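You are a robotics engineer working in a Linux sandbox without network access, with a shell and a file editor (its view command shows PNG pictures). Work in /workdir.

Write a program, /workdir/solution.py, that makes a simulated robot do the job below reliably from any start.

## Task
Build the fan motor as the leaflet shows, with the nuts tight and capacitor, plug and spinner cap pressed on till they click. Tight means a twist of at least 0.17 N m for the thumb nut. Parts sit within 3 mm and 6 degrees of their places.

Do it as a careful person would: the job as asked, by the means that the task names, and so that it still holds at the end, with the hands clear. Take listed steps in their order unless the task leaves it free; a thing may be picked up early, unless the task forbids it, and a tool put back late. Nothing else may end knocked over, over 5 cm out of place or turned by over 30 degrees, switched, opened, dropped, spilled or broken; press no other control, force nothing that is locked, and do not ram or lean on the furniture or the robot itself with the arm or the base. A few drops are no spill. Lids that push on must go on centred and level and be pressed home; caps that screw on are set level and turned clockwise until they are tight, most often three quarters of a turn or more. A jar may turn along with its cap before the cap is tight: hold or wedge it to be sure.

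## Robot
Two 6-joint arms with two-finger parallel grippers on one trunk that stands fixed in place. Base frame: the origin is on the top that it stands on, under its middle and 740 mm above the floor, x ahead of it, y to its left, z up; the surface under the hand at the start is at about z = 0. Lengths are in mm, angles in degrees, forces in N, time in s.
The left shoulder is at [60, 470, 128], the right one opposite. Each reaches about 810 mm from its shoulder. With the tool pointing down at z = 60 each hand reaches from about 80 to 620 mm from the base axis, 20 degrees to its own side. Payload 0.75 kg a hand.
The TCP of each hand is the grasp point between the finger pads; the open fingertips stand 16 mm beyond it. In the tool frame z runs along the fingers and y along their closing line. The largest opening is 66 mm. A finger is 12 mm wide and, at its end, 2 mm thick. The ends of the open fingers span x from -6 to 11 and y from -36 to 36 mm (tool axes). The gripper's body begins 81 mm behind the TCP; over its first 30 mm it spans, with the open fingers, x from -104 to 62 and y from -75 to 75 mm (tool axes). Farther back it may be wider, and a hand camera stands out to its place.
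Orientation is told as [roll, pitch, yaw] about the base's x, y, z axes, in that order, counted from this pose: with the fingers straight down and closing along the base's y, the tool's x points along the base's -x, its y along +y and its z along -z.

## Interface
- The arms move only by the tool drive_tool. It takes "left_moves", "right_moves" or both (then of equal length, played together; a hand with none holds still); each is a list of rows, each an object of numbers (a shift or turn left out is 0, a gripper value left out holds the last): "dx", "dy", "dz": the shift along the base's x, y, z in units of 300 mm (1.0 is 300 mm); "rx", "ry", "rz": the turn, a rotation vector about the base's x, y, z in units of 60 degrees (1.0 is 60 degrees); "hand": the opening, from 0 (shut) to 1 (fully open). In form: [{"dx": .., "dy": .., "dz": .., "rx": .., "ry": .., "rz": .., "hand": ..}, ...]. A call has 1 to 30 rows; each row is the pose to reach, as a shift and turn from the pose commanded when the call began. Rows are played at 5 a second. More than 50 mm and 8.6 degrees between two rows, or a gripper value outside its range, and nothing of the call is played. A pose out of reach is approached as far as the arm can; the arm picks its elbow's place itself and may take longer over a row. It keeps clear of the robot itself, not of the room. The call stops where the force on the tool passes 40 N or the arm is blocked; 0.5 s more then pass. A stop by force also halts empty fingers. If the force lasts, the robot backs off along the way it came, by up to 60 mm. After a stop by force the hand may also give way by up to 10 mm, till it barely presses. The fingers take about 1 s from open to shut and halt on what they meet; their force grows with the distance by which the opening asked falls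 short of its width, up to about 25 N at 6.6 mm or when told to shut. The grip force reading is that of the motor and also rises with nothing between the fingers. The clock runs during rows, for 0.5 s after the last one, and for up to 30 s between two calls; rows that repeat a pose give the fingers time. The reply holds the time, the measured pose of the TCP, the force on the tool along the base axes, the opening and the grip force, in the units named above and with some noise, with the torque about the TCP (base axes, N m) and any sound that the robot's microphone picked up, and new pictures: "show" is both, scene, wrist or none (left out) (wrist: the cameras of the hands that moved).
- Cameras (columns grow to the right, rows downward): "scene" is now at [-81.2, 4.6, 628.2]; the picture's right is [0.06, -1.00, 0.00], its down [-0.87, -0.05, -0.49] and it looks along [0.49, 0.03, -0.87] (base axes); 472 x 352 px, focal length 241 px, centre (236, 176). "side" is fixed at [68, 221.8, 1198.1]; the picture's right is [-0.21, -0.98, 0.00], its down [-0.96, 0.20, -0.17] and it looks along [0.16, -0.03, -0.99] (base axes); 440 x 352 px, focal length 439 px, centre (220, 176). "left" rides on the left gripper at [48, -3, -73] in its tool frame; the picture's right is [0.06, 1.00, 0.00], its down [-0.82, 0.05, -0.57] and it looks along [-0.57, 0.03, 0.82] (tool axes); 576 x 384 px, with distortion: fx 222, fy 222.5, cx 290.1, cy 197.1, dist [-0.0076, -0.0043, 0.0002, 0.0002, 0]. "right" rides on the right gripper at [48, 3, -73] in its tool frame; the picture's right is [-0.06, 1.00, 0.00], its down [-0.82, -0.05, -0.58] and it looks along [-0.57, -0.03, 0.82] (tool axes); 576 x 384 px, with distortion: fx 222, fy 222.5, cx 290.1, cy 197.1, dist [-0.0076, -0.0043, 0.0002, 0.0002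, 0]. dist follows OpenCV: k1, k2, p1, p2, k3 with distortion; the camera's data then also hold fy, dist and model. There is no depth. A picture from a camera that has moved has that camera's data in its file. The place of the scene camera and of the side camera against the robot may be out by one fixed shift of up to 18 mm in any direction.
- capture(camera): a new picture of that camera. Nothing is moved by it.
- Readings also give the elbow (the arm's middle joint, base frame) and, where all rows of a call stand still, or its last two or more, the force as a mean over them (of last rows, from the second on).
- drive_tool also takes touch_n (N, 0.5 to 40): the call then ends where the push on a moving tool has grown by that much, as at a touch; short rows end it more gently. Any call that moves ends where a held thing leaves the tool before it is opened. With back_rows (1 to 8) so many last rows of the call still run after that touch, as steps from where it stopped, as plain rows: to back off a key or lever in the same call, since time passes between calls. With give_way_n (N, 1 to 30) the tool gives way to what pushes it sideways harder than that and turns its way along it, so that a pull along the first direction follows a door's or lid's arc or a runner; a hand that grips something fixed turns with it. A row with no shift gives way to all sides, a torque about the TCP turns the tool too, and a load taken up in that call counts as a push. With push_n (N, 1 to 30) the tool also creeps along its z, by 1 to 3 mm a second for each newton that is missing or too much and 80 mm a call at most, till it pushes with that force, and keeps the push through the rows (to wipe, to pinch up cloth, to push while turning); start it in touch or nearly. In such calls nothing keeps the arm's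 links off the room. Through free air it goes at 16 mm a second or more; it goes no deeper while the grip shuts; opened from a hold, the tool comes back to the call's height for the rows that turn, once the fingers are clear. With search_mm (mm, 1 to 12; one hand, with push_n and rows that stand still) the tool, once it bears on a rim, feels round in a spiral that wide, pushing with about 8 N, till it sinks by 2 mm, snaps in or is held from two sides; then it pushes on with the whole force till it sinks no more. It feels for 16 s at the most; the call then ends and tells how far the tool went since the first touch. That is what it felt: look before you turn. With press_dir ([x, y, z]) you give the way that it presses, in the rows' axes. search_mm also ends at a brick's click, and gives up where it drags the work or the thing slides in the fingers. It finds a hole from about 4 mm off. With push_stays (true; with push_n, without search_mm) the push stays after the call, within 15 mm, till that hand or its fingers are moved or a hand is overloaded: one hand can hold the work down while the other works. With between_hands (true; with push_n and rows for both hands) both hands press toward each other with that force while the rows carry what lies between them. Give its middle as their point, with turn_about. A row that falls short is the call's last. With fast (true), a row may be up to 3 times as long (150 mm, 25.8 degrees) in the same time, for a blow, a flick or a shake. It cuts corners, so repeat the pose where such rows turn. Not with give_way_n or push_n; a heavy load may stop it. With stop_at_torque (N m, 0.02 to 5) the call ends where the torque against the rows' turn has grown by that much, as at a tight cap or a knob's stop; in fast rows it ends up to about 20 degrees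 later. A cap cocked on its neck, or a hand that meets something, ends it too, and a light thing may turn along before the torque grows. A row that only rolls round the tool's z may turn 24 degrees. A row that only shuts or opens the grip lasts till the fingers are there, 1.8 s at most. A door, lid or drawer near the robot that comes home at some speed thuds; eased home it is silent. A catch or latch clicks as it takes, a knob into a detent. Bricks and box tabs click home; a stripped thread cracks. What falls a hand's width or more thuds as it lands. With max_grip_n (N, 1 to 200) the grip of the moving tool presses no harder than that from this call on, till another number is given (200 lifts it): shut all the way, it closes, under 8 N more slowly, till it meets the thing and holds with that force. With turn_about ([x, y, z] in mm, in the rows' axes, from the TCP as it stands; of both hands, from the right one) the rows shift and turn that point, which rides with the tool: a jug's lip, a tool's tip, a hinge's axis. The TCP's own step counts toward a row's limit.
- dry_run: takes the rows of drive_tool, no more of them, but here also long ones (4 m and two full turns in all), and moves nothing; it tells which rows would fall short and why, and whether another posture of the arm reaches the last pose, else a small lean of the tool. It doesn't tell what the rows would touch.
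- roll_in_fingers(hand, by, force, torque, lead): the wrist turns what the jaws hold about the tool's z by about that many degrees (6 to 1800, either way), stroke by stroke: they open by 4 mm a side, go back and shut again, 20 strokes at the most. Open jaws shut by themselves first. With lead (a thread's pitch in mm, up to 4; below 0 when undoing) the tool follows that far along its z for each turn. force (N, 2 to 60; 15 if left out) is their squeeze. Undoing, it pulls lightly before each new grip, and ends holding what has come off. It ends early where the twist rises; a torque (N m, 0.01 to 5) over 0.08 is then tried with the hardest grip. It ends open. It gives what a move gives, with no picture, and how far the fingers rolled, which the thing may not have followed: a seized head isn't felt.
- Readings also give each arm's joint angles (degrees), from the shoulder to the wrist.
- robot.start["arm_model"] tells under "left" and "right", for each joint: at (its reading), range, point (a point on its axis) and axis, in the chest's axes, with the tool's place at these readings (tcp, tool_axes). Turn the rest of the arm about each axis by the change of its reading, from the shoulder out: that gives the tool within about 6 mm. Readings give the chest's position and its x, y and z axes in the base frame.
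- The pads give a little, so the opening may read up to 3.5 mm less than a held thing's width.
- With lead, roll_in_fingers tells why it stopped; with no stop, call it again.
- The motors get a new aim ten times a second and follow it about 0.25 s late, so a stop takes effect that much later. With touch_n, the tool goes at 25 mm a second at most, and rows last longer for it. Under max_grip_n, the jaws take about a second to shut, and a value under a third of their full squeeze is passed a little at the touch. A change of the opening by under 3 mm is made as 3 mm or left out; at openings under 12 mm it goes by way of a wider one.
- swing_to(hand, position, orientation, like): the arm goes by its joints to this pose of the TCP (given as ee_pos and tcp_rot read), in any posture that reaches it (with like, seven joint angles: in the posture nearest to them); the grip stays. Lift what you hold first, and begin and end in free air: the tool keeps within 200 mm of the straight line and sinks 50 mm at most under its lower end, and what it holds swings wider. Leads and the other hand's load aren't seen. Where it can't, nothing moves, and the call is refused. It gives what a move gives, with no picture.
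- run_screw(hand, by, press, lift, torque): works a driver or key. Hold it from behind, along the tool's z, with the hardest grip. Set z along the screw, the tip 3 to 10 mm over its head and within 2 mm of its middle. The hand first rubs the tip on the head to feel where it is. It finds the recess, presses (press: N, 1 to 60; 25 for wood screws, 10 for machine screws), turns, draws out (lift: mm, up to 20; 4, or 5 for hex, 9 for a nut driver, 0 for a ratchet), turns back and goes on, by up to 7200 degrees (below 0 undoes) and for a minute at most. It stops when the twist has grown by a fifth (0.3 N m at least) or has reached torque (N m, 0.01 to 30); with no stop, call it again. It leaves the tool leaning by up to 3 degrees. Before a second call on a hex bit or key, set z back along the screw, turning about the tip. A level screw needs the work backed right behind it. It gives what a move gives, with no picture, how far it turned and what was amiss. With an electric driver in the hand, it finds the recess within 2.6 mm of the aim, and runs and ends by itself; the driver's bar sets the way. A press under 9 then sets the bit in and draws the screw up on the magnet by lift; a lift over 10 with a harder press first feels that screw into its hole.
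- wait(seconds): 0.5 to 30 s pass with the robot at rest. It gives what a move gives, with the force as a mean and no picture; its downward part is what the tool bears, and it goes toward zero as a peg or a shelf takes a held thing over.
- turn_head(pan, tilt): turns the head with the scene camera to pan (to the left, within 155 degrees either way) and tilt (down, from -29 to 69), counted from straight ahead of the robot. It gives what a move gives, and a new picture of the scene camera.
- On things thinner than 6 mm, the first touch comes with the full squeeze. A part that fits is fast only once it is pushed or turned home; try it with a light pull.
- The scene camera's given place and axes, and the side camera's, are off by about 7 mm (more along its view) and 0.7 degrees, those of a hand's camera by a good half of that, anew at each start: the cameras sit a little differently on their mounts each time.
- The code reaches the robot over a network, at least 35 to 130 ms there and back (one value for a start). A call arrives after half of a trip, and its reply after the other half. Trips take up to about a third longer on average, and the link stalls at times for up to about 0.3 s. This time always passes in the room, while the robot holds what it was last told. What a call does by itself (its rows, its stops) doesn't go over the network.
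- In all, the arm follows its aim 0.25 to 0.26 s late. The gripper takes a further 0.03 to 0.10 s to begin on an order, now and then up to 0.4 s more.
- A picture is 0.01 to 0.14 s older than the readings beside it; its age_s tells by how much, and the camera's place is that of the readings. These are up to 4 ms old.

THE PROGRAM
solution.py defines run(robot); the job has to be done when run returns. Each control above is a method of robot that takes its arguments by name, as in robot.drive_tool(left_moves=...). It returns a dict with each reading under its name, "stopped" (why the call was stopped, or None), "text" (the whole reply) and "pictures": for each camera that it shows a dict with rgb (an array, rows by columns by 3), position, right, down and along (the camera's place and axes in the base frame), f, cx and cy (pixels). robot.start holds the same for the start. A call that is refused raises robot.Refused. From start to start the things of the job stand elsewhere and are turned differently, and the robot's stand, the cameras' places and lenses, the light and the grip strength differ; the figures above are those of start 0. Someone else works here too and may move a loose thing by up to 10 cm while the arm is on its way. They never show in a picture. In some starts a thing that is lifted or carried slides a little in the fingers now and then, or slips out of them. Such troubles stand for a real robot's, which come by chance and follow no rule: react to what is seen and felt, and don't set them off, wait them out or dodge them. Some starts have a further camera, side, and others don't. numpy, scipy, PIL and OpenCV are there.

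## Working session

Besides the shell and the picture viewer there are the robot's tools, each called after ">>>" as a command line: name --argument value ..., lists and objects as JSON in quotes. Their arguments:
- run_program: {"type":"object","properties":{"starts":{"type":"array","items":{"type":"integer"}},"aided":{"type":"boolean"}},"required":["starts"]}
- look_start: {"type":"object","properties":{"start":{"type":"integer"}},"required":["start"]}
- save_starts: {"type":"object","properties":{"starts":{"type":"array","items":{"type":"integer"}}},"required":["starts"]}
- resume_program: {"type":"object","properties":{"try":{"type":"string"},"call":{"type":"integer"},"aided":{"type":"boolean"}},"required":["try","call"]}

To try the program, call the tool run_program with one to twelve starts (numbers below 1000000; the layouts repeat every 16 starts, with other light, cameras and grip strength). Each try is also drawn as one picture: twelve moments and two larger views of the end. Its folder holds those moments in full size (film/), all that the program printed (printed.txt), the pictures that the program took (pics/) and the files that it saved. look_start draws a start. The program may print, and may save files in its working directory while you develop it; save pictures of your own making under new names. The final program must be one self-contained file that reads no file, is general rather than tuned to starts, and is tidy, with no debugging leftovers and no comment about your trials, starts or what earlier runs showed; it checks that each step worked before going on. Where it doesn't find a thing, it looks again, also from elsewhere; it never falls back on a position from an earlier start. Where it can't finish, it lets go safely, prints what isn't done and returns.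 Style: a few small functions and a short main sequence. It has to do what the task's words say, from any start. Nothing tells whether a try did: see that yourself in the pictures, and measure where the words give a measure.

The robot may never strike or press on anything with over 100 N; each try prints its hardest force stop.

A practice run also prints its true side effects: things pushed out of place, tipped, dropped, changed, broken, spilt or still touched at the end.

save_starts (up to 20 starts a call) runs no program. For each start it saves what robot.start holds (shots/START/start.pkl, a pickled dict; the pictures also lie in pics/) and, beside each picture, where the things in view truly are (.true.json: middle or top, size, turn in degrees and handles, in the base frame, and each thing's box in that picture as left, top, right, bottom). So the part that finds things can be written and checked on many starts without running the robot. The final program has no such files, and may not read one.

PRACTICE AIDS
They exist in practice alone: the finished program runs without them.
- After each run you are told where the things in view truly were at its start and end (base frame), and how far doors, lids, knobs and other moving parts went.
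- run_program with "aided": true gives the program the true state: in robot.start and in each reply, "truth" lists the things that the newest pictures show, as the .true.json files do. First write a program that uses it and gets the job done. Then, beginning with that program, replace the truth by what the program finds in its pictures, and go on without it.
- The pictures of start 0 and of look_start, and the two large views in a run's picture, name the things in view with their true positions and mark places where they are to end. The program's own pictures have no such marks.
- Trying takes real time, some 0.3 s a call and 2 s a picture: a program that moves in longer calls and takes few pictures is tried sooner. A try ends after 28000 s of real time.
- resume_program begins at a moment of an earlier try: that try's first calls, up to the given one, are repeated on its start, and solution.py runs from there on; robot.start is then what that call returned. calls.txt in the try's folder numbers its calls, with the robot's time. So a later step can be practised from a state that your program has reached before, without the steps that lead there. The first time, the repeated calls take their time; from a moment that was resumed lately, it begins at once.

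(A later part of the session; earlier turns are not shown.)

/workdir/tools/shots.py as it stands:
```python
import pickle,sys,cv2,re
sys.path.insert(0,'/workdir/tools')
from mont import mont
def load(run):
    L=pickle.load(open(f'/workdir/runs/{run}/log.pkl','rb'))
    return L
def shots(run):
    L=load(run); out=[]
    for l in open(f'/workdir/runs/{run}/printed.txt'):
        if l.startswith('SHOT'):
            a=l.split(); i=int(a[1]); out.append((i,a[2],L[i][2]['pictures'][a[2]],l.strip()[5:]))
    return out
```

```bash
cd /workdir
cat > tools/kin.py <<'E'
import numpy as np
from scipy.spatial.transform import Rotation as Rot
R0=np.diag([-1.,1,-1])
def rpy(r,p,y): return Rot.from_euler('xyz',[r,p,y],degrees=True).as_matrix()@R0
def rx(a): c,s=np.cos(a),np.sin(a); return np.array([[1,0,0],[0,c,-s],[0,s,c]])
def ry(a): c,s=np.cos(a),np.sin(a); return np.array([[c,0,s],[0,1,0],[-s,0,c]])
def rz(a): c,s=np.cos(a),np.sin(a); return np.array([[c,-s,0],[s,c,0],[0,0,1]])
TOOL=np.array([[0,0,1.],[0,1,0],[-1,0,0]])
def chain(h,q):
    s=1 if h=='left' else -1
    q=np.radians(q); p=np.array([60,470*s,128.]); P=[];A=[]
    R=rz(-s*q[0]); P.append(p); A.append(np.array([0,0,-s*1.]))
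    P.append(p); A.append(R[:,1]); R=R@ry(q[1]); p=p+R@[60,0,300]
    P.append(p); A.append(R[:,1]); R=R@ry(q[2]-np.pi/2); p=p+R@[300,0,0]
    P.append(p); A.append(-s*R[:,0]); R=R@rx(-s*q[3])
    P.append(p); A.append(R[:,1]); R=R@ry(q[4])
    P.append(p); A.append(-s*R[:,0]); R=R@rx(-s*q[5]); p=p+R@[199.7,0,0]
    return p,R@TOOL,np.array(P),np.array(A)
def jac(h,q):
    p,R,P,A=chain(h,q); return np.vstack([np.cross(A,p-P).T,A.T])
def ik(h,p,R,q):
    q=np.array(q,float)
    for i in range(6):
        p1,R1,_,_=chain(h,q); e=np.r_[p-p1,Rot.from_matrix(R@R1.T).as_rotvec()]
        q+=np.degrees(np.linalg.solve(jac(h,q),e))
    return q
def jq(o,h): return np.array(o[h+'_joint angles'])[[0,1,3,4,5,6]]
E
python3 - <<'E'
import sys; sys.path.insert(0,'tools')
from kin import *; from shots import load
np.set_printoptions(precision=2,suppress=True,linewidth=200)
L=load('004_start0'); h='left'
for i in (0,1,50,105,109,113):
  o=L[i][2]
  for hh in ('left','right'):
    p,R,_,_=chain(hh,jq(o,hh)); print(p-o[hh+'_ee_pos'],Rot.from_matrix(R@rpy(*o[hh+'_tcp_rot']).T).as_rotvec(degrees=True),end=' | ')
  print()
o=L[0][2]; cp=np.array(o[h+'_ee_pos']); cR=chain(h,jq(o,h))[1]
for i,(n,kw,o) in enumerate(L[:104]):
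    if 'left_moves' in kw:
        r=kw['left_moves'][-1]; cp=cp+300*np.array([r.get(k,0) for k in('dx','dy','dz')]); cR=Rot.from_rotvec(np.array([r.get(k,0) for k in('rx','ry','rz')])*60,degrees=True).as_matrix()@cR
    q=jq(o,h); qc=ik(h,cp,cR,q)
    if i<37 or i>90 or (64<i and i%2): print(i,o['time_s'],cp.round(1),o[h+'_ee_pos'],o[h+'_tcp_rot'],'q',q,'qc-q',(qc-q).round(1),o[h+'_ft_force'])
E
```

```text
[ 0.06 -0.06  0.06] [0.06 0.03 0.  ] | [ 0.43  0.47 -0.45] [-0.11  0.02  0.1 ] | 
[ 0.03 -0.55 -0.63] [-0.04  0.12 -0.02] | [ 0.25  0.3  -0.03] [-0.01  0.14  0.08] | 
[ 0.46 -0.61 -0.11] [-0.01  0.02  0.02] | [ 0.36  0.37 -0.1 ] [-0.02  0.09  0.1 ] | 
[ 0.02 -0.53  0.04] [-0.03 -0.02 -0.06] | [-0.11  0.11  0.47] [-0.02  0.02  0.1 ] | 
[ 0.11 -0.25  0.16] [0.03 0.04 0.04] | [-0.11  0.21  0.37] [-0.02  0.12  0.1 ] | 
[ 0.21 -0.7  -0.03] [-0.12  0.05 -0.09] | [-0.11  0.21  0.37] [-0.02  0.12  0.1 ] | 
0 0.0 [340.1 102.3 258.5] [340.1, 102.3, 258.5] [0.5, 0.4, -0.1] q [ 52.7  23.7  50.9   0.  106.1  52.6] qc-q [ 0.  -0.   0.1  0.  -0.   0. ] [-0.3, 0.6, -0.2]
1 2.0 [340.1 102.3 258.5] [339.7, 102.8, 258.9] [0.7, 0.5, -0.1] q [ 52.7  23.8  50.8   0.1 106.3  52.6] qc-q [ 0.  -0.1  0.2 -0.1 -0.2  0. ] [-2.8, 2.8, -3.5]
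2 3.2 [343.7 135.4 169.6] [342.4, 135.5, 161.7] [0.9, 0.9, -0.2] q [49.8 16.9 80.   0.1 84.4 49.5] qc-q [-0.1 -1.   0.  -0.1 -0.5  0.2] [3.4, -4.6, 0.4]
3 4.3 [343.7 135.4 169.6] [342.0, 136.4, 160.9] [0.9, 0.9, -0.2] q [49.7 16.8 80.4  0.2 84.1 49.5] qc-q [-0.  -0.9 -0.4 -0.2 -0.2  0.2] [2.7, -4.6, 0.9]
4 5.4 [343.7 135.4 169.6] [342.0, 136.5, 161.0] [0.9, 0.9, -0.2] q [49.7 16.8 80.4  0.2 84.1 49.5] qc-q [-0.  -0.9 -0.4 -0.2 -0.2  0.2] [3.6, -3.6, 0.8]
5 6.5 [343.7 135.4 169.6] [341.9, 136.6, 161.0] [0.8, 0.9, -0.1] q [49.7 16.7 80.5  0.2 84.1 49.5] qc-q [-0.  -0.8 -0.5 -0.2 -0.2  0.2] [3.3, -3.5, 0.9]
6 7.6 [343.7 135.4 169.6] [341.9, 136.8, 161.1] [0.8, 0.9, -0.1] q [49.7 16.7 80.5  0.2 84.1 49.5] qc-q [-0.  -0.8 -0.5 -0.2 -0.2  0.2] [2.1, -3.1, 1.3]
7 11.1 [343.7 135.4 169.6] [342.0, 137.1, 161.5] [0.8, 0.9, -0.1] q [49.7 16.6 80.6  0.2 84.  49.5] qc-q [-0.  -0.7 -0.6 -0.2 -0.1  0.2] [4.1, -4.1, -0.2]
8 11.9 [345.2 135.4 169.6] [342.0, 137.1, 161.7] [0.8, 0.8, -0.1] q [49.7 16.6 80.6  0.2 84.  49.5] qc-q [-0.2 -0.5 -0.8 -0.2  0.   0. ] [-0.6, -0.1, -1.6]
9 12.7 [346.7 135.4 169.6] [343.6, 137.1, 162.9] [0.6, 0.7, -0.1] q [49.5 16.6 80.3  0.2 84.  49.3] qc-q [-0.1 -0.3 -0.8 -0.2  0.1  0.1] [-1.2, 1.3, -2.5]
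10 13.5 [348.2 135.4 169.6] [345.2, 136.9, 164.8] [0.3, 0.5, -0.1] q [49.4 16.5 80.   0.2 84.  49.2] qc-q [-0.2 -0.  -0.8 -0.2  0.2  0. ] [-2.1, 1.5, -1.3]
11 14.3 [349.7 135.4 169.6] [346.8, 136.8, 166.8] [0.1, 0.3, -0.1] q [49.2 16.5 79.6  0.2 84.2 49. ] qc-q [-0.1  0.2 -0.7 -0.2  0.1  0.1] [-2.3, 1.8, -1.7]
12 15.1 [351.2 135.4 169.6] [347.7, 136.5, 168.3] [0.0, 0.2, -0.1] q [49.1 16.5 79.3  0.2 84.3 49. ] qc-q [-0.1  0.4 -0.7 -0.2  0.1 -0.1] [-2.2, 1.8, -2.0]
13 15.8 [352.7 135.4 169.6] [348.6, 136.6, 169.4] [-0.1, 0.1, -0.1] q [49.1 16.5 79.1  0.2 84.3 48.9] qc-q [-0.3  0.5 -0.8 -0.2  0.2 -0.1] [-2.4, 2.6, -1.6]
14 16.6 [354.2 135.4 169.6] [350.2, 136.9, 170.3] [-0.3, 0.0, -0.1] q [48.9 16.5 78.9  0.2 84.4 48.7] qc-q [-0.2  0.8 -0.9 -0.2  0.2 -0. ] [-3.2, 2.8, -2.6]
15 17.4 [352.7 135.4 169.6] [350.4, 136.9, 170.3] [-0.3, 0.0, -0.1] q [48.8 16.6 78.9  0.2 84.4 48.7] qc-q [ 0.   0.4 -0.6 -0.2  0.1  0.1] [-1.3, 0.7, -0.4]
16 18.2 [351.2 135.4 169.6] [350.4, 136.9, 170.4] [-0.3, 0.0, -0.1] q [48.8 16.6 78.9  0.2 84.4 48.7] qc-q [ 0.2  0.3 -0.3 -0.2  0.   0.2] [0.2, 0.9, -1.2]
17 19.0 [349.7 135.4 169.6] [350.2, 136.9, 170.2] [-0.2, 0.0, -0.1] q [48.8 16.6 78.9  0.2 84.4 48.7] qc-q [ 0.3  0.1 -0.  -0.2 -0.1  0.4] [2.0, -1.1, 2.4]
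18 19.8 [348.2 135.4 169.6] [348.5, 137.2, 168.4] [0.0, 0.2, -0.1] q [49.  16.5 79.3  0.2 84.4 48.8] qc-q [ 0.2 -0.  -0.1 -0.2 -0.2  0.4] [2.5, -3.0, 1.6]
19 20.6 [346.7 135.4 169.6] [345.9, 137.7, 165.9] [0.3, 0.5, -0.2] q [49.2 16.5 79.8  0.2 84.3 49. ] qc-q [ 0.2 -0.2 -0.3 -0.2 -0.2  0.4] [3.1, -3.2, 1.6]
20 21.3 [345.2 135.4 169.6] [345.1, 137.2, 165.5] [0.4, 0.5, -0.2] q [49.3 16.5 79.9  0.2 84.3 49.1] qc-q [ 0.2 -0.4 -0.1 -0.2 -0.3  0.4] [2.8, -3.3, 1.4]
21 22.1 [343.7 135.4 169.6] [343.7, 137.2, 163.8] [0.5, 0.7, -0.2] q [49.5 16.5 80.2  0.2 84.1 49.2] qc-q [ 0.2 -0.6 -0.2 -0.2 -0.2  0.5] [2.7, -3.1, 1.1]
22 22.9 [342.2 135.4 169.6] [342.6, 136.5, 163.7] [0.6, 0.7, -0.2] q [49.6 16.5 80.3  0.2 84.1 49.4] qc-q [ 0.2 -0.8  0.  -0.2 -0.3  0.4] [3.2, -3.6, 2.0]
23 23.7 [340.7 135.4 169.6] [340.9, 136.8, 161.8] [0.7, 0.8, -0.2] q [49.8 16.4 80.7  0.2 84.  49.5] qc-q [ 0.2 -0.9 -0.1 -0.2 -0.2  0.5] [3.9, -4.0, 2.2]
24 24.5 [339.2 135.4 169.6] [340.2, 136.5, 163.0] [0.7, 0.7, -0.2] q [49.9 16.3 80.8  0.2 84.  49.6] qc-q [ 0.2 -1.   0.1 -0.2 -0.3  0.5] [4.6, -4.3, 0.4]
25 25.3 [337.7 135.4 169.6] [338.5, 137.0, 162.8] [0.7, 0.8, -0.2] q [50.  16.1 81.1  0.2 83.9 49.8] qc-q [ 0.3 -1.   0.1 -0.2 -0.3  0.5] [3.9, -3.2, 1.8]
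26 26.1 [336.2 135.4 169.6] [336.5, 137.5, 162.0] [0.7, 0.8, -0.2] q [50.2 15.8 81.6  0.2 83.7 49.9] qc-q [ 0.2 -0.9 -0.2 -0.2 -0.2  0.5] [3.8, -3.9, 0.0]
27 26.9 [334.7 135.4 169.6] [335.0, 136.9, 162.5] [0.7, 0.8, -0.1] q [50.4 15.6 81.8  0.2 83.7 50.2] qc-q [ 0.2 -0.9 -0.1 -0.2 -0.3  0.4] [3.7, -3.4, 1.3]
28 27.7 [333.2 135.4 169.6] [333.9, 137.5, 163.1] [0.7, 0.8, -0.1] q [50.4 15.4 82.   0.2 83.7 50.2] qc-q [ 0.4 -0.9 -0.  -0.2 -0.4  0.6] [3.7, -3.7, 1.5]
29 28.4 [334.7 135.4 169.6] [333.8, 137.5, 163.1] [0.7, 0.8, -0.1] q [50.4 15.4 82.   0.2 83.7 50.2] qc-q [ 0.2 -0.7 -0.3 -0.2 -0.3  0.4] [2.4, -2.3, 0.8]
30 29.2 [336.2 135.4 169.6] [333.8, 137.5, 163.3] [0.7, 0.8, -0.1] q [50.4 15.4 82.   0.2 83.7 50.2] qc-q [ 0.  -0.5 -0.6 -0.2 -0.2  0.2] [1.4, -1.7, -0.5]
31 30.0 [337.7 135.4 169.6] [333.9, 137.5, 163.4] [0.7, 0.7, -0.1] q [50.4 15.3 82.   0.2 83.6 50.2] qc-q [-0.1 -0.2 -0.8 -0.2 -0.   0.1] [0.9, -1.7, -0.4]
32 31.0 [339.2 135.4 169.6] [335.0, 137.7, 164.1] [0.6, 0.7, -0.1] q [50.3 15.3 81.9  0.2 83.6 50.2] qc-q [-0.2 -0.  -1.  -0.2  0.1 -0.1] [-1.4, 1.1, -1.6]
33 31.9 [340.7 135.4 169.6] [337.0, 137.1, 166.4] [0.2, 0.4, -0.1] q [50.2 15.3 81.5  0.2 83.6 50. ] qc-q [-0.2  0.2 -0.9 -0.2  0.2 -0. ] [-1.8, 1.3, -1.9]
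34 32.7 [342.2 135.4 169.6] [339.1, 137.0, 168.2] [0.0, 0.2, -0.1] q [50.  15.3 81.1  0.2 83.7 49.8] qc-q [-0.2  0.4 -0.8 -0.2  0.1  0. ] [-2.2, 3.0, -1.9]
35 33.5 [343.7 135.4 169.6] [339.9, 136.9, 169.6] [-0.1, 0.1, -0.1] q [49.9 15.3 80.9  0.2 83.8 49.7] qc-q [-0.2  0.6 -0.9 -0.2  0.1 -0. ] [-2.9, 3.0, -2.3]
36 34.2 [343.7 136.9 169.6] [340.4, 137.0, 169.9] [-0.2, 0.0, -0.1] q [49.8 15.3 80.8  0.2 83.8 49.6] qc-q [-0.2  0.3 -0.4 -0.2  0.  -0. ] [-0.9, 0.5, -0.5]
65 57.4 [343.7 135.4 172.6] [341.5, 135.5, 165.5] [0.5, 0.6, -0.1] q [49.8 16.4 80.   0.2 84.4 49.6] qc-q [-0.1 -0.6 -0.5 -0.2  0.1  0.1] [0.4, -1.1, -1.0]
67 59.0 [343.7 135.4 175.6] [341.5, 137.1, 166.0] [0.8, 0.8, -0.1] q [49.7 16.4 80.   0.2 84.8 49.5] qc-q [-0.  -0.6 -0.9 -0.2  0.2  0.2] [-0.1, -0.8, -1.8]
69 60.5 [343.7 135.4 178.6] [341.8, 136.8, 169.4] [0.7, 0.8, -0.1] q [49.7 16.4 79.4  0.2 85.3 49.5] qc-q [-0.  -0.7 -0.9 -0.2  0.3  0.2] [-0.8, 0.1, -1.6]
71 62.1 [343.7 135.4 178.6] [342.4, 136.3, 172.4] [0.6, 0.7, -0.1] q [49.7 16.3 78.9  0.2 85.8 49.5] qc-q [-0.  -0.6 -0.4 -0.2 -0.2  0.2] [0.7, 0.9, -0.8]
73 63.7 [343.7 135.4 175.6] [343.0, 135.5, 172.4] [0.3, 0.4, -0.1] q [49.7 16.3 79.   0.2 85.3 49.5] qc-q [-0.  -0.5  0.1 -0.2 -0.3  0.2] [3.3, -2.3, 1.2]
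75 65.3 [343.7 135.4 172.6] [342.7, 136.5, 168.8] [0.4, 0.5, -0.1] q [49.7 16.3 79.7  0.2 84.8 49.5] qc-q [-0.  -0.5 -0.2 -0.2 -0.3  0.2] [4.1, -4.2, 1.4]
77 66.8 [343.7 135.4 169.6] [342.3, 136.4, 166.1] [0.4, 0.5, -0.1] q [49.7 16.2 80.3  0.2 84.1 49.5] qc-q [-0.  -0.3 -0.3 -0.2 -0.2  0.2] [2.8, -2.8, 1.4]
79 68.4 [343.7 135.4 166.6] [342.3, 136.4, 164.6] [0.3, 0.4, -0.1] q [49.7 16.2 80.6  0.2 83.7 49.5] qc-q [-0.  -0.3 -0.1 -0.2 -0.3  0.2] [3.6, -3.2, 0.9]
81 70.0 [343.7 135.4 163.6] [342.5, 136.4, 162.8] [0.1, 0.3, -0.1] q [49.7 16.2 81.   0.2 83.2 49.5] qc-q [-0.  -0.2 -0.  -0.2 -0.4  0.2] [2.4, -3.3, 1.1]
83 71.6 [343.7 135.4 160.6] [341.9, 136.8, 159.2] [0.2, 0.3, -0.1] q [49.7 16.1 81.6  0.2 82.6 49.5] qc-q [-0.  -0.  -0.1 -0.2 -0.3  0.2] [2.5, -2.8, 0.8]
85 73.2 [343.7 135.4 160.6] [342.4, 136.6, 158.4] [0.1, 0.2, -0.1] q [49.7 16.1 81.8  0.2 82.3 49.5] qc-q [-0.  -0.  -0.3 -0.2  0.   0.2] [1.5, -0.4, -0.6]
87 74.7 [343.7 135.4 163.6] [341.6, 137.2, 158.8] [0.3, 0.4, -0.1] q [49.7 16.1 81.8  0.2 82.6 49.5] qc-q [-0.  -0.1 -0.8 -0.2  0.2  0.2] [-1.0, 1.5, -2.3]
89 76.3 [343.7 135.4 166.6] [341.8, 137.2, 161.9] [0.3, 0.4, -0.1] q [49.7 16.1 81.2  0.2 83.3 49.5] qc-q [-0.  -0.2 -0.7 -0.2  0.1  0.2] [-1.7, 1.3, -2.2]
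91 77.9 [343.7 135.4 169.6] [341.7, 137.8, 162.8] [0.4, 0.5, -0.1] q [49.6 16.1 81.1  0.2 83.6 49.4] qc-q [ 0.1 -0.2 -1.1 -0.2  0.3  0.3] [-0.6, 1.5, -1.5]
92 80.5 [363.7 145.4 189.6] [361.8, 148.2, 192.0] [-0.3, -0.1, -0.1] q [46.8 16.1 75.4  0.2 88.2 46.6] qc-q [ 0.1  0.7 -0.6 -0.2  0.   0.3] [0.0, -0.1, 0.9]
93 83.0 [343.7 135.4 169.6] [342.6, 136.6, 167.2] [0.2, 0.3, -0.2] q [49.7 16.1 80.2  0.2 84.1 49.4] qc-q [-0.  -0.2 -0.2 -0.2 -0.2  0.3] [1.2, -0.4, 0.0]
94 85.6 [323.7 155.4 149.6] [322.2, 157.7, 143.5] [0.7, 0.8, -0.2] q [49.9 11.6 91.2  0.2 78.3 49.7] qc-q [ 0.1 -0.6 -0.4 -0.2 -0.3  0.3] [0.7, -0.7, -1.1]
95 88.2 [343.7 135.4 169.6] [341.9, 137.7, 172.9] [-0.5, -0.3, -0.2] q [49.6 15.  80.6  0.2 83.8 49.4] qc-q [ 0.1  0.9 -0.6 -0.2  0.1  0.3] [-2.0, 2.2, -1.2]
96 90.8 [363.7 145.4 189.6] [362.0, 147.3, 193.4] [-0.5, -0.2, -0.1] q [46.8 16.1 75.2  0.2 88.3 46.7] qc-q [ 0.1  0.7 -0.4 -0.2 -0.1  0.2] [-2.1, 1.3, -1.7]
97 93.4 [343.7 135.4 169.6] [341.9, 137.4, 165.4] [0.3, 0.5, -0.2] q [49.6 16.  80.6  0.2 83.9 49.4] qc-q [ 0.1 -0.1 -0.6 -0.2  0.   0.3] [-1.6, -1.0, -1.4]
98 96.0 [323.7 155.4 149.6] [321.9, 157.3, 143.0] [0.6, 0.7, -0.1] q [50.  11.6 91.3  0.2 78.  49.8] qc-q [ 0.  -0.6 -0.5 -0.2 -0.   0.2] [1.9, -2.4, -1.9]
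99 98.6 [343.7 135.4 169.6] [341.5, 137.4, 174.2] [-0.5, -0.3, -0.2] q [49.7 15.  80.4  0.2 84.1 49.5] qc-q [-0.   0.9 -0.4 -0.2 -0.2  0.2] [-1.0, 0.5, 0.1]
100 99.6 [336.6 133.9 164.9] [336.2, 135.7, 167.8] [-0.2, 0.0, 0.3] q [50.4 15.  81.7  0.2 83.2 50.6] qc-q [ 0.2  0.7 -0.5 -0.3  0.3  0.2] [1.4, -2.3, 1.2]
101 100.6 [334.7 134.1 166.6] [335.1, 135.6, 167.7] [-0.1, 0.1, 0.2] q [50.5 15.  81.7  0.2 83.4 50.6] qc-q [ 0.3  0.5 -0.5 -0.4  0.5  0.1] [1.3, -1.6, -0.1]
102 102.6 [323.7 153.6 162.6] [323.0, 154.2, 157.1] [-0.1, 1.8, -45.2] q [50.1 12.2 87.8  0.3 81.8  4.8] qc-q [ 0.4 -1.1  0.5 -1.  -0.9  0.5] [3.4, -4.1, 1.1]
103 103.6 [324.7 154.6 169.3] [322.8, 155.0, 163.9] [-0.2, 0.1, -45.2] q [50.1 10.8 88.5  0.2 80.9  4.8] qc-q [ 0.3 -1.1  0.4 -1.1 -1.1  0.7] [3.1, -4.3, 0.0]
```

```bash
cd /workdir; cat > tools/an1.py <<'E'
import sys; sys.path.insert(0,'tools')
from kin import *; from shots import load
import cv2
np.set_printoptions(precision=2,suppress=True,linewidth=200)
h='left'
for run in ['004_start0','004_start1','004_start2','004_start4','004_start6']:
    L=load(run)
    o=L[0][2]; cp=np.array(o[h+'_ee_pos']); cR=chain(h,jq(o,h))[1]
    E=[];T=[];Q=[]
    for i,(n,kw,o) in enumerate(L):
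        if 'left_moves' in kw:
            r=kw['left_moves'][-1]; cp=cp+300*np.array([r.get(k,0) for k in('dx','dy','dz')]); cR=Rot.from_rotvec(np.array([r.get(k,0) for k in('rx','ry','rz')])*60,degrees=True).as_matrix()@cR
        q=jq(o,h); qc=ik(h,cp,cR,q); q2=ik(h,np.array(o[h+'_ee_pos']),rpy(*o[h+'_tcp_rot']),q)
        J=jac(h,q); tau=J.T@np.r_[np.array(o[h+'_ft_force'])/1000,o[h+'_wrist_torque']]
        E.append(qc-q);T.append(tau);Q.append(q2-q)
    E=np.array(E);T=np.array(T)
    print(run,'ik-q',np.mean(Q,0),np.std(Q,0))
    for j in range(6):
        k=slice(2,100); a=np.polyfit(T[k,j],E[k,j],1)
        print('  j',j,'deg/Nm %.2f Kp %.1f off %.2f res %.2f'%(a[0],57.3/a[0],a[1],np.std(np.polyval(a,T[k,j])-E[k,j])),'range e',np.percentile(E[k,j],[3,97]),'tau',np.percentile(T[k,j],[3,97]),' late: e',np.percentile(E[100:,j],[3,97]),'tau',np.percentile(T[100:,j],[3,97]))
E
python3 tools/an1.py; python3 -c "
import sys; sys.path.insert(0,'tools')
from shots import load
L=load('004_start0')
for i in (7,133,134): print({k:v for k,v in L[i][2].items() if k not in('pictures','text')})"
```

```text
004_start0 ik-q [ 0.01 -0.1   0.12 -0.05 -0.06  0.06] [0.03 0.04 0.05 0.04 0.05 0.04]
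  j 0 deg/Nm -0.23 Kp -249.7 off 0.03 res 0.15 range e [-0.21  0.32] tau [-0.4   0.38]  late: e [-0.86  0.92] tau [-0.39  0.23]
  j 1 deg/Nm 0.32 Kp 176.5 off -0.20 res 0.55 range e [-0.94  1.02] tau [-0.61  0.91]  late: e [-1.48  1.55] tau [-0.48  0.92]
  j 2 deg/Nm -0.29 Kp -195.5 off -0.48 res 0.18 range e [-1.02  0.1 ] tau [-1.6   1.66]  late: e [-1.02  1.23] tau [-1.64  1.71]
  j 3 deg/Nm 0.01 Kp 7246.7 off -0.16 res 0.01 range e [-0.17 -0.16] tau [-0.18  0.18]  late: e [-1.23  1.41] tau [-0.13  0.14]
  j 4 deg/Nm 0.32 Kp 176.9 off 0.01 res 0.12 range e [-0.38  0.31] tau [-1.03  0.87]  late: e [-2.7   0.35] tau [-1.07  1.06]
  j 5 deg/Nm -3.24 Kp -17.7 off 0.24 res 0.16 range e [-0.04  0.55] tau [-0.03  0.04]  late: e [-0.42  1.27] tau [-0.03  0.04]
004_start1 ik-q [ 0.   -0.1   0.12 -0.03 -0.05  0.07] [0.03 0.04 0.06 0.04 0.05 0.05]
  j 0 deg/Nm -0.24 Kp -243.6 off 0.01 res 0.14 range e [-0.22  0.28] tau [-0.24  0.44]  late: e [-0.74  0.96] tau [-0.43  0.5 ]
  j 1 deg/Nm 0.28 Kp 203.6 off -0.07 res 0.58 range e [-0.98  1.2 ] tau [-0.56  0.88]  late: e [-1.31  1.45] tau [-0.59  0.75]
  j 2 deg/Nm -0.38 Kp -152.4 off -0.27 res 0.25 range e [-0.97  0.67] tau [-1.65  1.59]  late: e [-0.8   1.61] tau [-1.68  1.64]
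  j 3 deg/Nm -0.01 Kp -4481.8 off -0.03 res 0.05 range e [-0.07  0.03] tau [-0.14  0.23]  late: e [-1.43  1.33] tau [-0.22  0.22]
  j 4 deg/Nm 0.35 Kp 162.8 off -0.15 res 0.23 range e [-0.85  0.27] tau [-0.98  0.8 ]  late: e [-3.28  0.06] tau [-0.91  1.  ]
  j 5 deg/Nm -2.59 Kp -22.2 off -0.02 res 0.13 range e [-0.26  0.22] tau [-0.03  0.05]  late: e [-0.74  1.08] tau [-0.03  0.03]
004_start2 ik-q [ 0.   -0.1   0.12 -0.02 -0.05  0.05] [0.03 0.04 0.06 0.04 0.05 0.04]
  j 0 deg/Nm -0.09 Kp -642.8 off -0.19 res 0.17 range e [-0.43  0.15] tau [-0.47  0.46]  late: e [-0.72  0.74] tau [-0.39  0.27]
  j 1 deg/Nm 0.18 Kp 321.8 off -0.23 res 0.62 range e [-1.    1.35] tau [-0.83  1.16]  late: e [-1.38  1.42] tau [-0.41  1.07]
  j 2 deg/Nm -0.31 Kp -183.9 off -0.76 res 0.27 range e [-1.48  0.02] tau [-1.83  1.52]  late: e [-1.01  1.1 ] tau [-1.57  1.77]
  j 3 deg/Nm 0.05 Kp 1148.9 off 0.21 res 0.04 range e [0.14 0.24] tau [-0.2   0.22]  late: e [-1.31  1.24] tau [-0.2   0.16]
  j 4 deg/Nm 0.32 Kp 181.3 off 0.35 res 0.17 range e [-0.18  0.75] tau [-1.15  1.01]  late: e [-2.98  0.45] tau [-1.12  1.13]
  j 5 deg/Nm -2.44 Kp -23.5 off 0.02 res 0.14 range e [-0.17  0.35] tau [-0.04  0.04]  late: e [-0.55  0.72] tau [-0.03  0.04]
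004_start4 ik-q [-0.   -0.1   0.12 -0.01 -0.06  0.05] [0.03 0.04 0.05 0.04 0.05 0.05]
  j 0 deg/Nm -0.38 Kp -149.8 off -0.12 res 0.16 range e [-0.48  0.17] tau [-0.36  0.36]  late: e [-0.94  0.91] tau [-0.39  0.37]
  j 1 deg/Nm 0.26 Kp 219.2 off -0.08 res 0.56 range e [-0.96  1.06] tau [-0.48  0.82]  late: e [-1.13  1.96] tau [-0.33  0.6 ]
  j 2 deg/Nm -0.36 Kp -157.1 off -0.37 res 0.21 range e [-1.08  0.39] tau [-1.64  1.56]  late: e [-0.87  1.23] tau [-1.57  1.59]
  j 3 deg/Nm -0.10 Kp -567.1 off 0.07 res 0.05 range e [0.01 0.11] tau [-0.19  0.22]  late: e [-1.28  1.16] tau [-0.17  0.23]
  j 4 deg/Nm 0.35 Kp 162.3 off 0.01 res 0.16 range e [-0.41  0.34] tau [-0.93  0.87]  late: e [-2.9   0.13] tau [-0.85  0.87]
  j 5 deg/Nm -2.49 Kp -23.0 off 0.00 res 0.21 range e [-0.4   0.35] tau [-0.04  0.05]  late: e [-0.65  1.2 ] tau [-0.04  0.04]
004_start6 ik-q [ 0.01 -0.1   0.12 -0.02 -0.05  0.07] [0.03 0.04 0.06 0.04 0.06 0.05]
  j 0 deg/Nm -0.23 Kp -248.6 off -0.04 res 0.15 range e [-0.28  0.22] tau [-0.39  0.42]  late: e [-0.76  0.87] tau [-0.44  0.37]
  j 1 deg/Nm 0.20 Kp 279.9 off -0.29 res 0.63 range e [-1.12  1.18] tau [-0.57  1.13]  late: e [-1.43  1.67] tau [-0.77  0.85]
  j 2 deg/Nm -0.36 Kp -161.1 off -0.47 res 0.17 range e [-1.1   0.17] tau [-1.76  1.88]  late: e [-1.    1.13] tau [-1.73  1.88]
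  j 3 deg/Nm -0.00 Kp -683119.7 off 0.05 res 0.00 range e [0.05 0.05] tau [-0.2  0.2]  late: e [-1.19  1.28] tau [-0.2   0.25]
  j 4 deg/Nm 0.23 Kp 252.0 off -0.01 res 0.14 range e [-0.35  0.27] tau [-1.21  0.94]  late: e [-2.55  0.33] tau [-1.11  1.07]
  j 5 deg/Nm -2.11 Kp -27.1 off -0.20 res 0.14 range e [-0.44  0.03] tau [-0.04  0.04]  late: e [-0.69  0.82] tau [-0.03  0.03]
{'stopped': None, 'time_s': 11.1, 'left_ee_pos': [342.0, 137.1, 161.5], 'left_tcp_rot': [0.8, 0.9, -0.1], 'left_ft_force': [4.1, -4.1, -0.2], 'left_mean force': [2.95, -3.53, 0.44], 'left_wrist_torque': [0.09, 0.06, 0.0], 'left_finger_gap': 66.1, 'left_finger_force': 0.0, 'left_joint angles': [49.7, 16.6, 0.0, 80.6, 0.2, 84.0, 49.5], 'left_elbow': [152.2, 360.9, 399.0], 'right_ee_pos': [249.9, -350.6, 301.5], 'right_tcp_rot': [0.2, 0.3, -0.3], 'right_ft_force': [0.6, 1.6, 1.6], 'right_mean force': [1.73, 1.44, 1.1], 'right_wrist_torque': [0.02, -0.09, -0.04], 'right_finger_gap': 66.1, 'right_finger_force': 0.0, 'right_joint angles': [31.9, -23.6, 0.0, 99.2, 0.3, 104.6, 32.1], 'right_elbow': [3.9, -505.1, 427.0], 'chest position': [0.1, 0.1, 127.9], 'chest axes': [[1.0, 0.0, 0.0], [0.0, 1.0, 0.0], [0.0, 0.0, 1.0]], 'head pan, tilt': [3.3, 60.5]}
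{'stopped': None, 'time_s': 143.1, 'left_ee_pos': [324.6, 155.7, 171.4], 'left_tcp_rot': [-0.1, -1.0, -45.3], 'left_ft_force': [2.5, -3.2, 1.4], 'left_mean force': [2.28, -2.65, 0.84], 'left_wrist_torque': [0.02, 0.04, 0.01], 'left_finger_gap': 17.1, 'left_finger_force': 0.0, 'left_joint angles': [49.9, 9.9, 0.0, 88.2, 0.1, 81.0, 4.5], 'left_elbow': [131.0, 386.0, 412.8], 'right_ee_pos': [248.1, -352.0, 302.9], 'right_tcp_rot': [0.4, 0.0, -0.2], 'right_ft_force': [0.1, 0.4, -0.9], 'right_mean force': [-0.09, 0.08, 0.03], 'right_wrist_torque': [-0.03, -0.02, 0.03], 'right_finger_gap': 66.1, 'right_finger_force': 0.0, 'right_joint angles': [31.8, -24.2, 0.0, 99.4, 0.4, 104.7, 32.0], 'right_elbow': [1.9, -506.0, 425.9], "left joints allow a turn about the tool's z of": [180.0, -170.0], 'chest position': [0.1, 0.1, 127.9], 'chest axes': [[1.0, 0.0, 0.0], [0.0, 1.0, 0.0], [0.0, 0.0, 1.0]], 'head pan, tilt': [3.3, 60.5]}
{'stopped': None, 'time_s': 144.3, 'left_ee_pos': [324.6, 155.8, 171.4], 'left_tcp_rot': [-0.1, -1.0, -45.3], 'left_ft_force': [1.9, -1.0, -0.1], 'left_mean force': [1.61, -2.16, 0.36], 'left_wrist_torque': [0.05, -0.03, 0.01], 'left_finger_gap': 0.0, 'left_finger_force': 19.9, 'left_joint angles': [49.9, 9.9, 0.0, 88.2, 0.1, 81.0, 4.5], 'left_elbow': [131.0, 386.0, 412.8], 'right_ee_pos': [248.1, -352.0, 302.9], 'right_tcp_rot': [0.4, 0.0, -0.2], 'right_ft_force': [0.5, 0.2, -0.1], 'right_mean force': [0.17, 0.05, 0.23], 'right_wrist_torque': [0.03, 0.01, 0.0], 'right_finger_gap': 66.1, 'right_finger_force': 0.0, 'right_joint angles': [31.8, -24.2, 0.0, 99.4, 0.4, 104.7, 32.0], 'right_elbow': [1.9, -506.0, 425.9], "left joints allow a turn about the tool's z of": [180.0, -170.0], 'chest position': [0.1, 0.1, 127.9], 'chest axes': [[1.0, 0.0, 0.0], [0.0, 1.0,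 0.0], [0.0, 0.0, 1.0]], 'head pan, tilt': [3.3, 60.5]}
```

```bash
cd /workdir; cat > tools/an2.py <<'E'
import sys; sys.path.insert(0,'tools')
from kin import *; from shots import load
np.set_printoptions(precision=2,suppress=True,linewidth=200)
h='left'
for run in ['004_start1']:
    L=load(run)
    o=L[0][2]; cp=np.array(o[h+'_ee_pos']); cR=rpy(*o[h+'_tcp_rot'])
    for i,(n,kw,o) in enumerate(L):
        if 'left_moves' in kw:
            r=kw['left_moves'][-1]; cp=cp+300*np.array([r.get(k,0) for k in('dx','dy','dz')]); cR=Rot.from_rotvec(np.array([r.get(k,0) for k in('rx','ry','rz')])*60,degrees=True).as_matrix()@cR
        q=jq(o,h); qc=ik(h,cp,cR,q); q2=ik(h,np.array(o[h+'_ee_pos']),rpy(*o[h+'_tcp_rot']),q)
        J=jac(h,q); tau=J.T@np.r_[np.array(o[h+'_ft_force'])/1000,o[h+'_wrist_torque']]
        if i>=98: print(i,q,(qc-q2).round(1),(cp-o[h+'_ee_pos']).round(1),tau.round(1),o[h+'_ft_force'],o[h+'_wrist_torque'])
E
python3 tools/an2.py
```

```text
98 [52.4  5.4 99.2  0.1 76.1 52.4] [ 0.1 -0.4 -0.3 -0.1 -0.2  0.1] [ 1.1 -1.8  4.1] [-0.1  0.4 -0.4 -0.  -0.4 -0. ] [1.7, -1.7, -0.7] [0.04, 0.05, 0.0]
99 [51.9  8.4 89.7  0.1 81.4 51.8] [ 0.   1.  -0.4 -0.1 -0.1  0.1] [ 2.  -2.4 -4.9] [-0.1 -0.   0.  -0.1  0.1 -0. ] [0.2, 0.3, 0.2] [0.06, 0.04, -0.02]
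100 [52.9  8.4 90.6 -0.2 80.9 52.9] [ 0.2  1.1 -0.5  0.1 -0.   0.2] [ 0.7 -3.3 -5.1] [ 0.  -0.7 -1.2  0.1 -0.4  0. ] [1.6, -2.2, 2.3] [0.08, 0.12, 0.01]
101 [53.   8.4 90.6  0.  80.9 53. ] [ 0.2  1.2 -0.6  0.2  0.   0.1] [ 0.5 -3.6 -5.1] [ 0.2 -0.5 -0.3  0.  -0.1  0. ] [-0.6, -0.2, 1.0] [-0.03, -0.13, 0.02]
102 [52.6  6.5 95.9  0.5 79.4  7.7] [ 0.3 -0.7  0.3 -0.9 -0.8  0.3] [ 1.1 -0.1  3.1] [ 0.  -0.6 -1.9  0.  -0.9  0. ] [3.0, -4.1, 2.2] [0.09, 0.05, 0.01]
103 [52.3  4.7 96.5  0.2 78.9  6.8] [ 0.6 -0.7  0.4 -1.1 -0.9  0.9] [ 0.3 -0.5  2.6] [-0.2 -0.  -1.2 -0.1 -0.7  0. ] [2.8, -3.1, 0.8] [0.1, 0.08, 0.04]
104 [ 48.8   4.6  95.6   1.4  79.3 -41.6] [ 0.6  0.1  0.4 -1.3 -1.6  1. ] [ 2.7 -2.5 -2.8] [ 0.5  0.3  1.2  0.2  0.6 -0. ] [-3.1, 1.5, -1.3] [0.01, -0.04, 0.0]
105 [ 49.2   5.4  95.3   0.2  79.3 -40.6] [ 0.9  0.4  0.4 -1.5 -1.7  1.2] [ 2.4 -4.  -4.7] [-0.2  0.4  1.6 -0.1  0.9  0. ] [-2.5, 3.6, -1.5] [0.01, 0.04, 0.01]
106 [ 22.9 -12.6 122.8  26.1  62.8 -77.5] [ 0.9 -0.8  1.5 -0.5 -3.3  0.4] [ 1.1 -1.8 -3.6] [-0.2 -0.  -1.3  0.2 -0.7 -0. ] [3.8, -2.0, 0.8] [0.05, 0.11, -0.06]
107 [ 22.7 -13.3 123.4  26.1  62.4 -78.1] [ 0.9 -0.9  1.5 -0.5 -3.2  0.3] [ 1.  -1.5 -3.4] [-0.2 -0.3 -1.7  0.3 -0.8  0. ] [3.9, -2.3, 1.5] [0.01, 0.06, -0.01]
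108 [ 79.7 -17.1 126.7 -25.9  61.2  70.3] [ 0.1  1.6 -0.7 -0.1 -0.2  0.6] [ 0.4 -4.7 -4.3] [-0.4  0.2  1.5  0.1  0.8 -0. ] [-0.2, 4.1, -1.3] [-0.07, 0.04, -0.04]
109 [ 79.5 -17.1 126.6 -24.8  60.   69.8] [-0.3  1.3 -0.3 -0.2 -0.8  0.6] [ 2.1 -4.  -4.6] [0.  0.3 0.4 0.1 0.2 0. ] [-0.5, 0.3, -0.5] [0.13, -0.01, 0.08]
110 [ 56.2  10.6  88.7  -0.7  80.8 101.4] [-0.5  0.9 -0.4  0.9 -0.4 -0.3] [ 2.2 -3.  -4.1] [-0.2  0.6  1.9 -0.2  1.  -0. ] [-2.5, 4.9, -2.2] [-0.02, -0.13, -0.03]
111 [ 55.9  10.7  88.7  -0.2  80.8 101.1] [-0.7  0.6 -0.1  1.2 -0.6 -0.6] [ 2.  -1.9 -3.8] [-0.3  0.2  0.9 -0.2  0.6  0. ] [-1.0, 2.8, -0.7] [0.03, -0.03, 0.01]
112 [ 53.   10.7  87.7  -0.4  81.7 142.9] [-0.7  0.2  0.3  1.2 -1.5 -0.4] [ 3.1 -2.6 -2.9] [ 0.1  0.5  1.5  0.   0.8 -0. ] [-2.7, 3.1, -1.8] [-0.02, -0.04, -0.03]
113 [ 52.9  10.7  87.2  -0.4  81.9 142.9] [-0.8  0.3  0.4  1.6 -1.5 -0.6] [ 2.3 -2.9 -4.1] [-0.3  0.2  1.3 -0.1  0.8 -0. ] [-2.1, 4.0, -1.1] [-0.1, -0.05, -0.02]
114 [64.1  1.7 81.1  0.9 99.7 65. ] [-0.  -1.   0.1  0.3 -0.2 -0.3] [-1.6  1.5  5.9] [ 0.   0.8  0.6 -0.1 -0.2 -0. ] [0.0, -0.1, -2.4] [-0.08, -0.1, -0.01]
115 [65.  -0.6 81.1  0.3 99.5 64.8] [-0.1 -1.2  1.1  0.  -0.9 -0.3] [-0.7  2.6  1.6] [ 0.  -0.1 -1.3  0.  -0.8 -0. ] [2.0, -4.2, 2.5] [0.09, 0.09, -0.02]
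116 [ 50.4  19.   70.3   3.6 105.    5.8] [ 0.2  0.8 -0.3 -1.2 -0.4 -0.1] [ 3.9 -0.9 -4.8] [0.5 0.3 1.6 0.2 1.  0. ] [-4.9, 4.1, -2.2] [-0.09, -0.05, 0.04]
117 [ 50.8  20.7  69.    1.6 105.2   6.1] [ 0.5  0.8 -0.3 -1.1 -0.3  0.1] [ 1.6 -2.4 -5. ] [-0.1  0.6  1.6 -0.   0.8 -0. ] [-3.2, 4.5, -2.8] [-0.14, -0.04, -0.01]
118 [49.5 10.3 90.6 -0.1 81.2  4.4] [ 0.2 -1.3  1.4 -1.1 -1.9  0.3] [1.8 1.7 2. ] [-0.1 -0.2 -1.2  0.  -0.7  0. ] [2.7, -2.9, 0.8] [0.0, 0.06, 0.03]
119 [51.9  4.1 97.5 -0.2 77.9  6.8] [ 0.8 -0.7  0.4 -1.  -1.   1.1] [-1.  -2.   2.7] [ 0.2  0.2 -1.2  0.1 -0.8 -0. ] [2.5, -4.1, 0.4] [0.13, 0.08, -0.03]
120 [ 56.6   1.2 100.7  -0.3  77.8  11.6] [ 0.7 -0.5  0.3 -0.8 -0.7  0.9] [-0.6 -1.3  1.4] [-0.   0.1 -1.3 -0.  -0.9 -0. ] [2.7, -3.9, 0.5] [0.04, 0.05, 0.0]
121 [52.9  2.6 98.1 -0.2 78.1  7.8] [ 0.2  1.5 -1.  -0.6 -0.1  0.4] [ 3.9 -4.4 -4.6] [ 0.2  0.3  1.5  0.1  0.8 -0. ] [-3.2, 3.4, -1.6] [-0.11, -0.1, -0.01]
122 [ 49.8   2.6 100.4   0.2  78.3   4.5] [ 0.1 -0.8  0.7 -0.8 -0.8  0.5] [1.2 2.2 1.2] [-0.2 -0.1 -1.6 -0.1 -1.1 -0. ] [3.7, -3.4, 0.4] [-0.08, -0.08, 0.0]
123 [52.   2.7 97.8  0.2 78.6  7.3] [ 0.7  1.1 -0.3 -1.  -0.7  0.7] [ 2.2 -4.  -5.6] [-0.   0.5  1.5 -0.   0.6 -0. ] [-2.3, 3.1, -2.3] [-0.13, -0.08, 0.0]
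124 [54.9  8.9 91.1  0.  79.8  9.8] [ 0.8  1.3 -0.9 -1.  -0.2  0.9] [ 1.3 -5.4 -4.8] [ 0.   0.5  1.3 -0.1  0.6 -0.1] [-2.1, 3.0, -1.8] [-0.06, -0.1, -0.05]
125 [53.   6.7 95.5  0.  79.1  7.9] [ 0.3 -0.8  0.5 -1.  -0.7  0.6] [0.8 0.9 2.9] [ 0.   0.1 -1.   0.1 -0.8  0. ] [2.3, -3.2, -0.1] [-0.03, 0.02, 0.02]
126 [52.6  4.3 92.2  0.  84.4  7.5] [ 0.2 -1.3  0.2 -1.  -0.8  0.5] [1.8 0.7 7.4] [ 0.2  0.9  0.4  0.1 -0.3 -0. ] [0.0, -0.9, -2.6] [-0.13, -0.09, -0.02]
127 [52.4  4.1 96.3 -0.1 78.9  7.4] [ 0.3 -0.9  0.7 -0.9 -1.   0.7] [0.7 0.7 2.1] [ 0.1 -0.1 -1.5  0.1 -0.8 -0. ] [2.7, -4.1, 1.2] [0.08, 0.12, -0.01]
128 [52.4  4.1 96.5 -0.7 78.7 19.4] [ 0.5 -0.6  0.3 -0.7 -0.5  0.9] [-0.9 -0.6  2.8] [-0.5  0.4 -1.  -0.2 -0.8 -0. ] [3.8, -2.7, -0.4] [0.02, 0.07, -0.01]
129 [52.2  3.9 96.6  0.1 78.6  7.4] [ 0.5 -0.7  0.4 -1.1 -0.7  0.7] [0.2 0.2 2.5] [ 0.   0.  -0.9  0.  -0.7 -0. ] [2.0, -2.6, 0.3] [-0.03, 0.01, -0.02]
130 [52.1  3.9 96.6  0.6 78.6 -4.9] [ 0.4 -0.8  0.5 -1.3 -0.9  0.7] [1.3 0.9 2.4] [-0.  -0.1 -1.4 -0.  -0.9  0. ] [2.9, -3.7, 0.9] [0.06, -0.02, 0.03]
131 [52.1  3.9 96.6  0.4 78.6  6.9] [ 0.7 -0.6  0.3 -1.4 -0.6  1.1] [ 0.4 -0.   2.5] [ 0.  -0.2 -1.   0.  -0.6 -0. ] [1.8, -2.4, 0.9] [-0.02, 0.02, -0.01]
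132 [52.2  3.9 96.8 -0.1 78.6  7.1] [ 0.5 -0.7  0.4 -0.9 -0.8  0.9] [-0.  -0.7  2.6] [ 0.1 -0.1 -1.4  0.  -0.8 -0. ] [2.8, -3.8, 1.0] [0.07, 0.09, -0.01]
133 [52.2  3.8 96.8 -0.1 78.6  7.1] [ 0.5 -0.6  0.3 -0.9 -0.8  0.8] [ 0.4 -0.7  2.6] [-0.4  0.2 -1.  -0.2 -0.9 -0. ] [3.3, -2.6, -0.3] [-0.06, -0.04, -0.01]
134 [52.2  3.8 96.8 -0.1 78.6  7.2] [ 0.5 -0.6  0.3 -0.9 -0.8  0.8] [ 0.5 -0.7  2.5] [-0.1 -0.2 -0.6 -0.  -0.4  0. ] [1.2, -1.3, 0.4] [-0.06, -0.04, 0.0]
```

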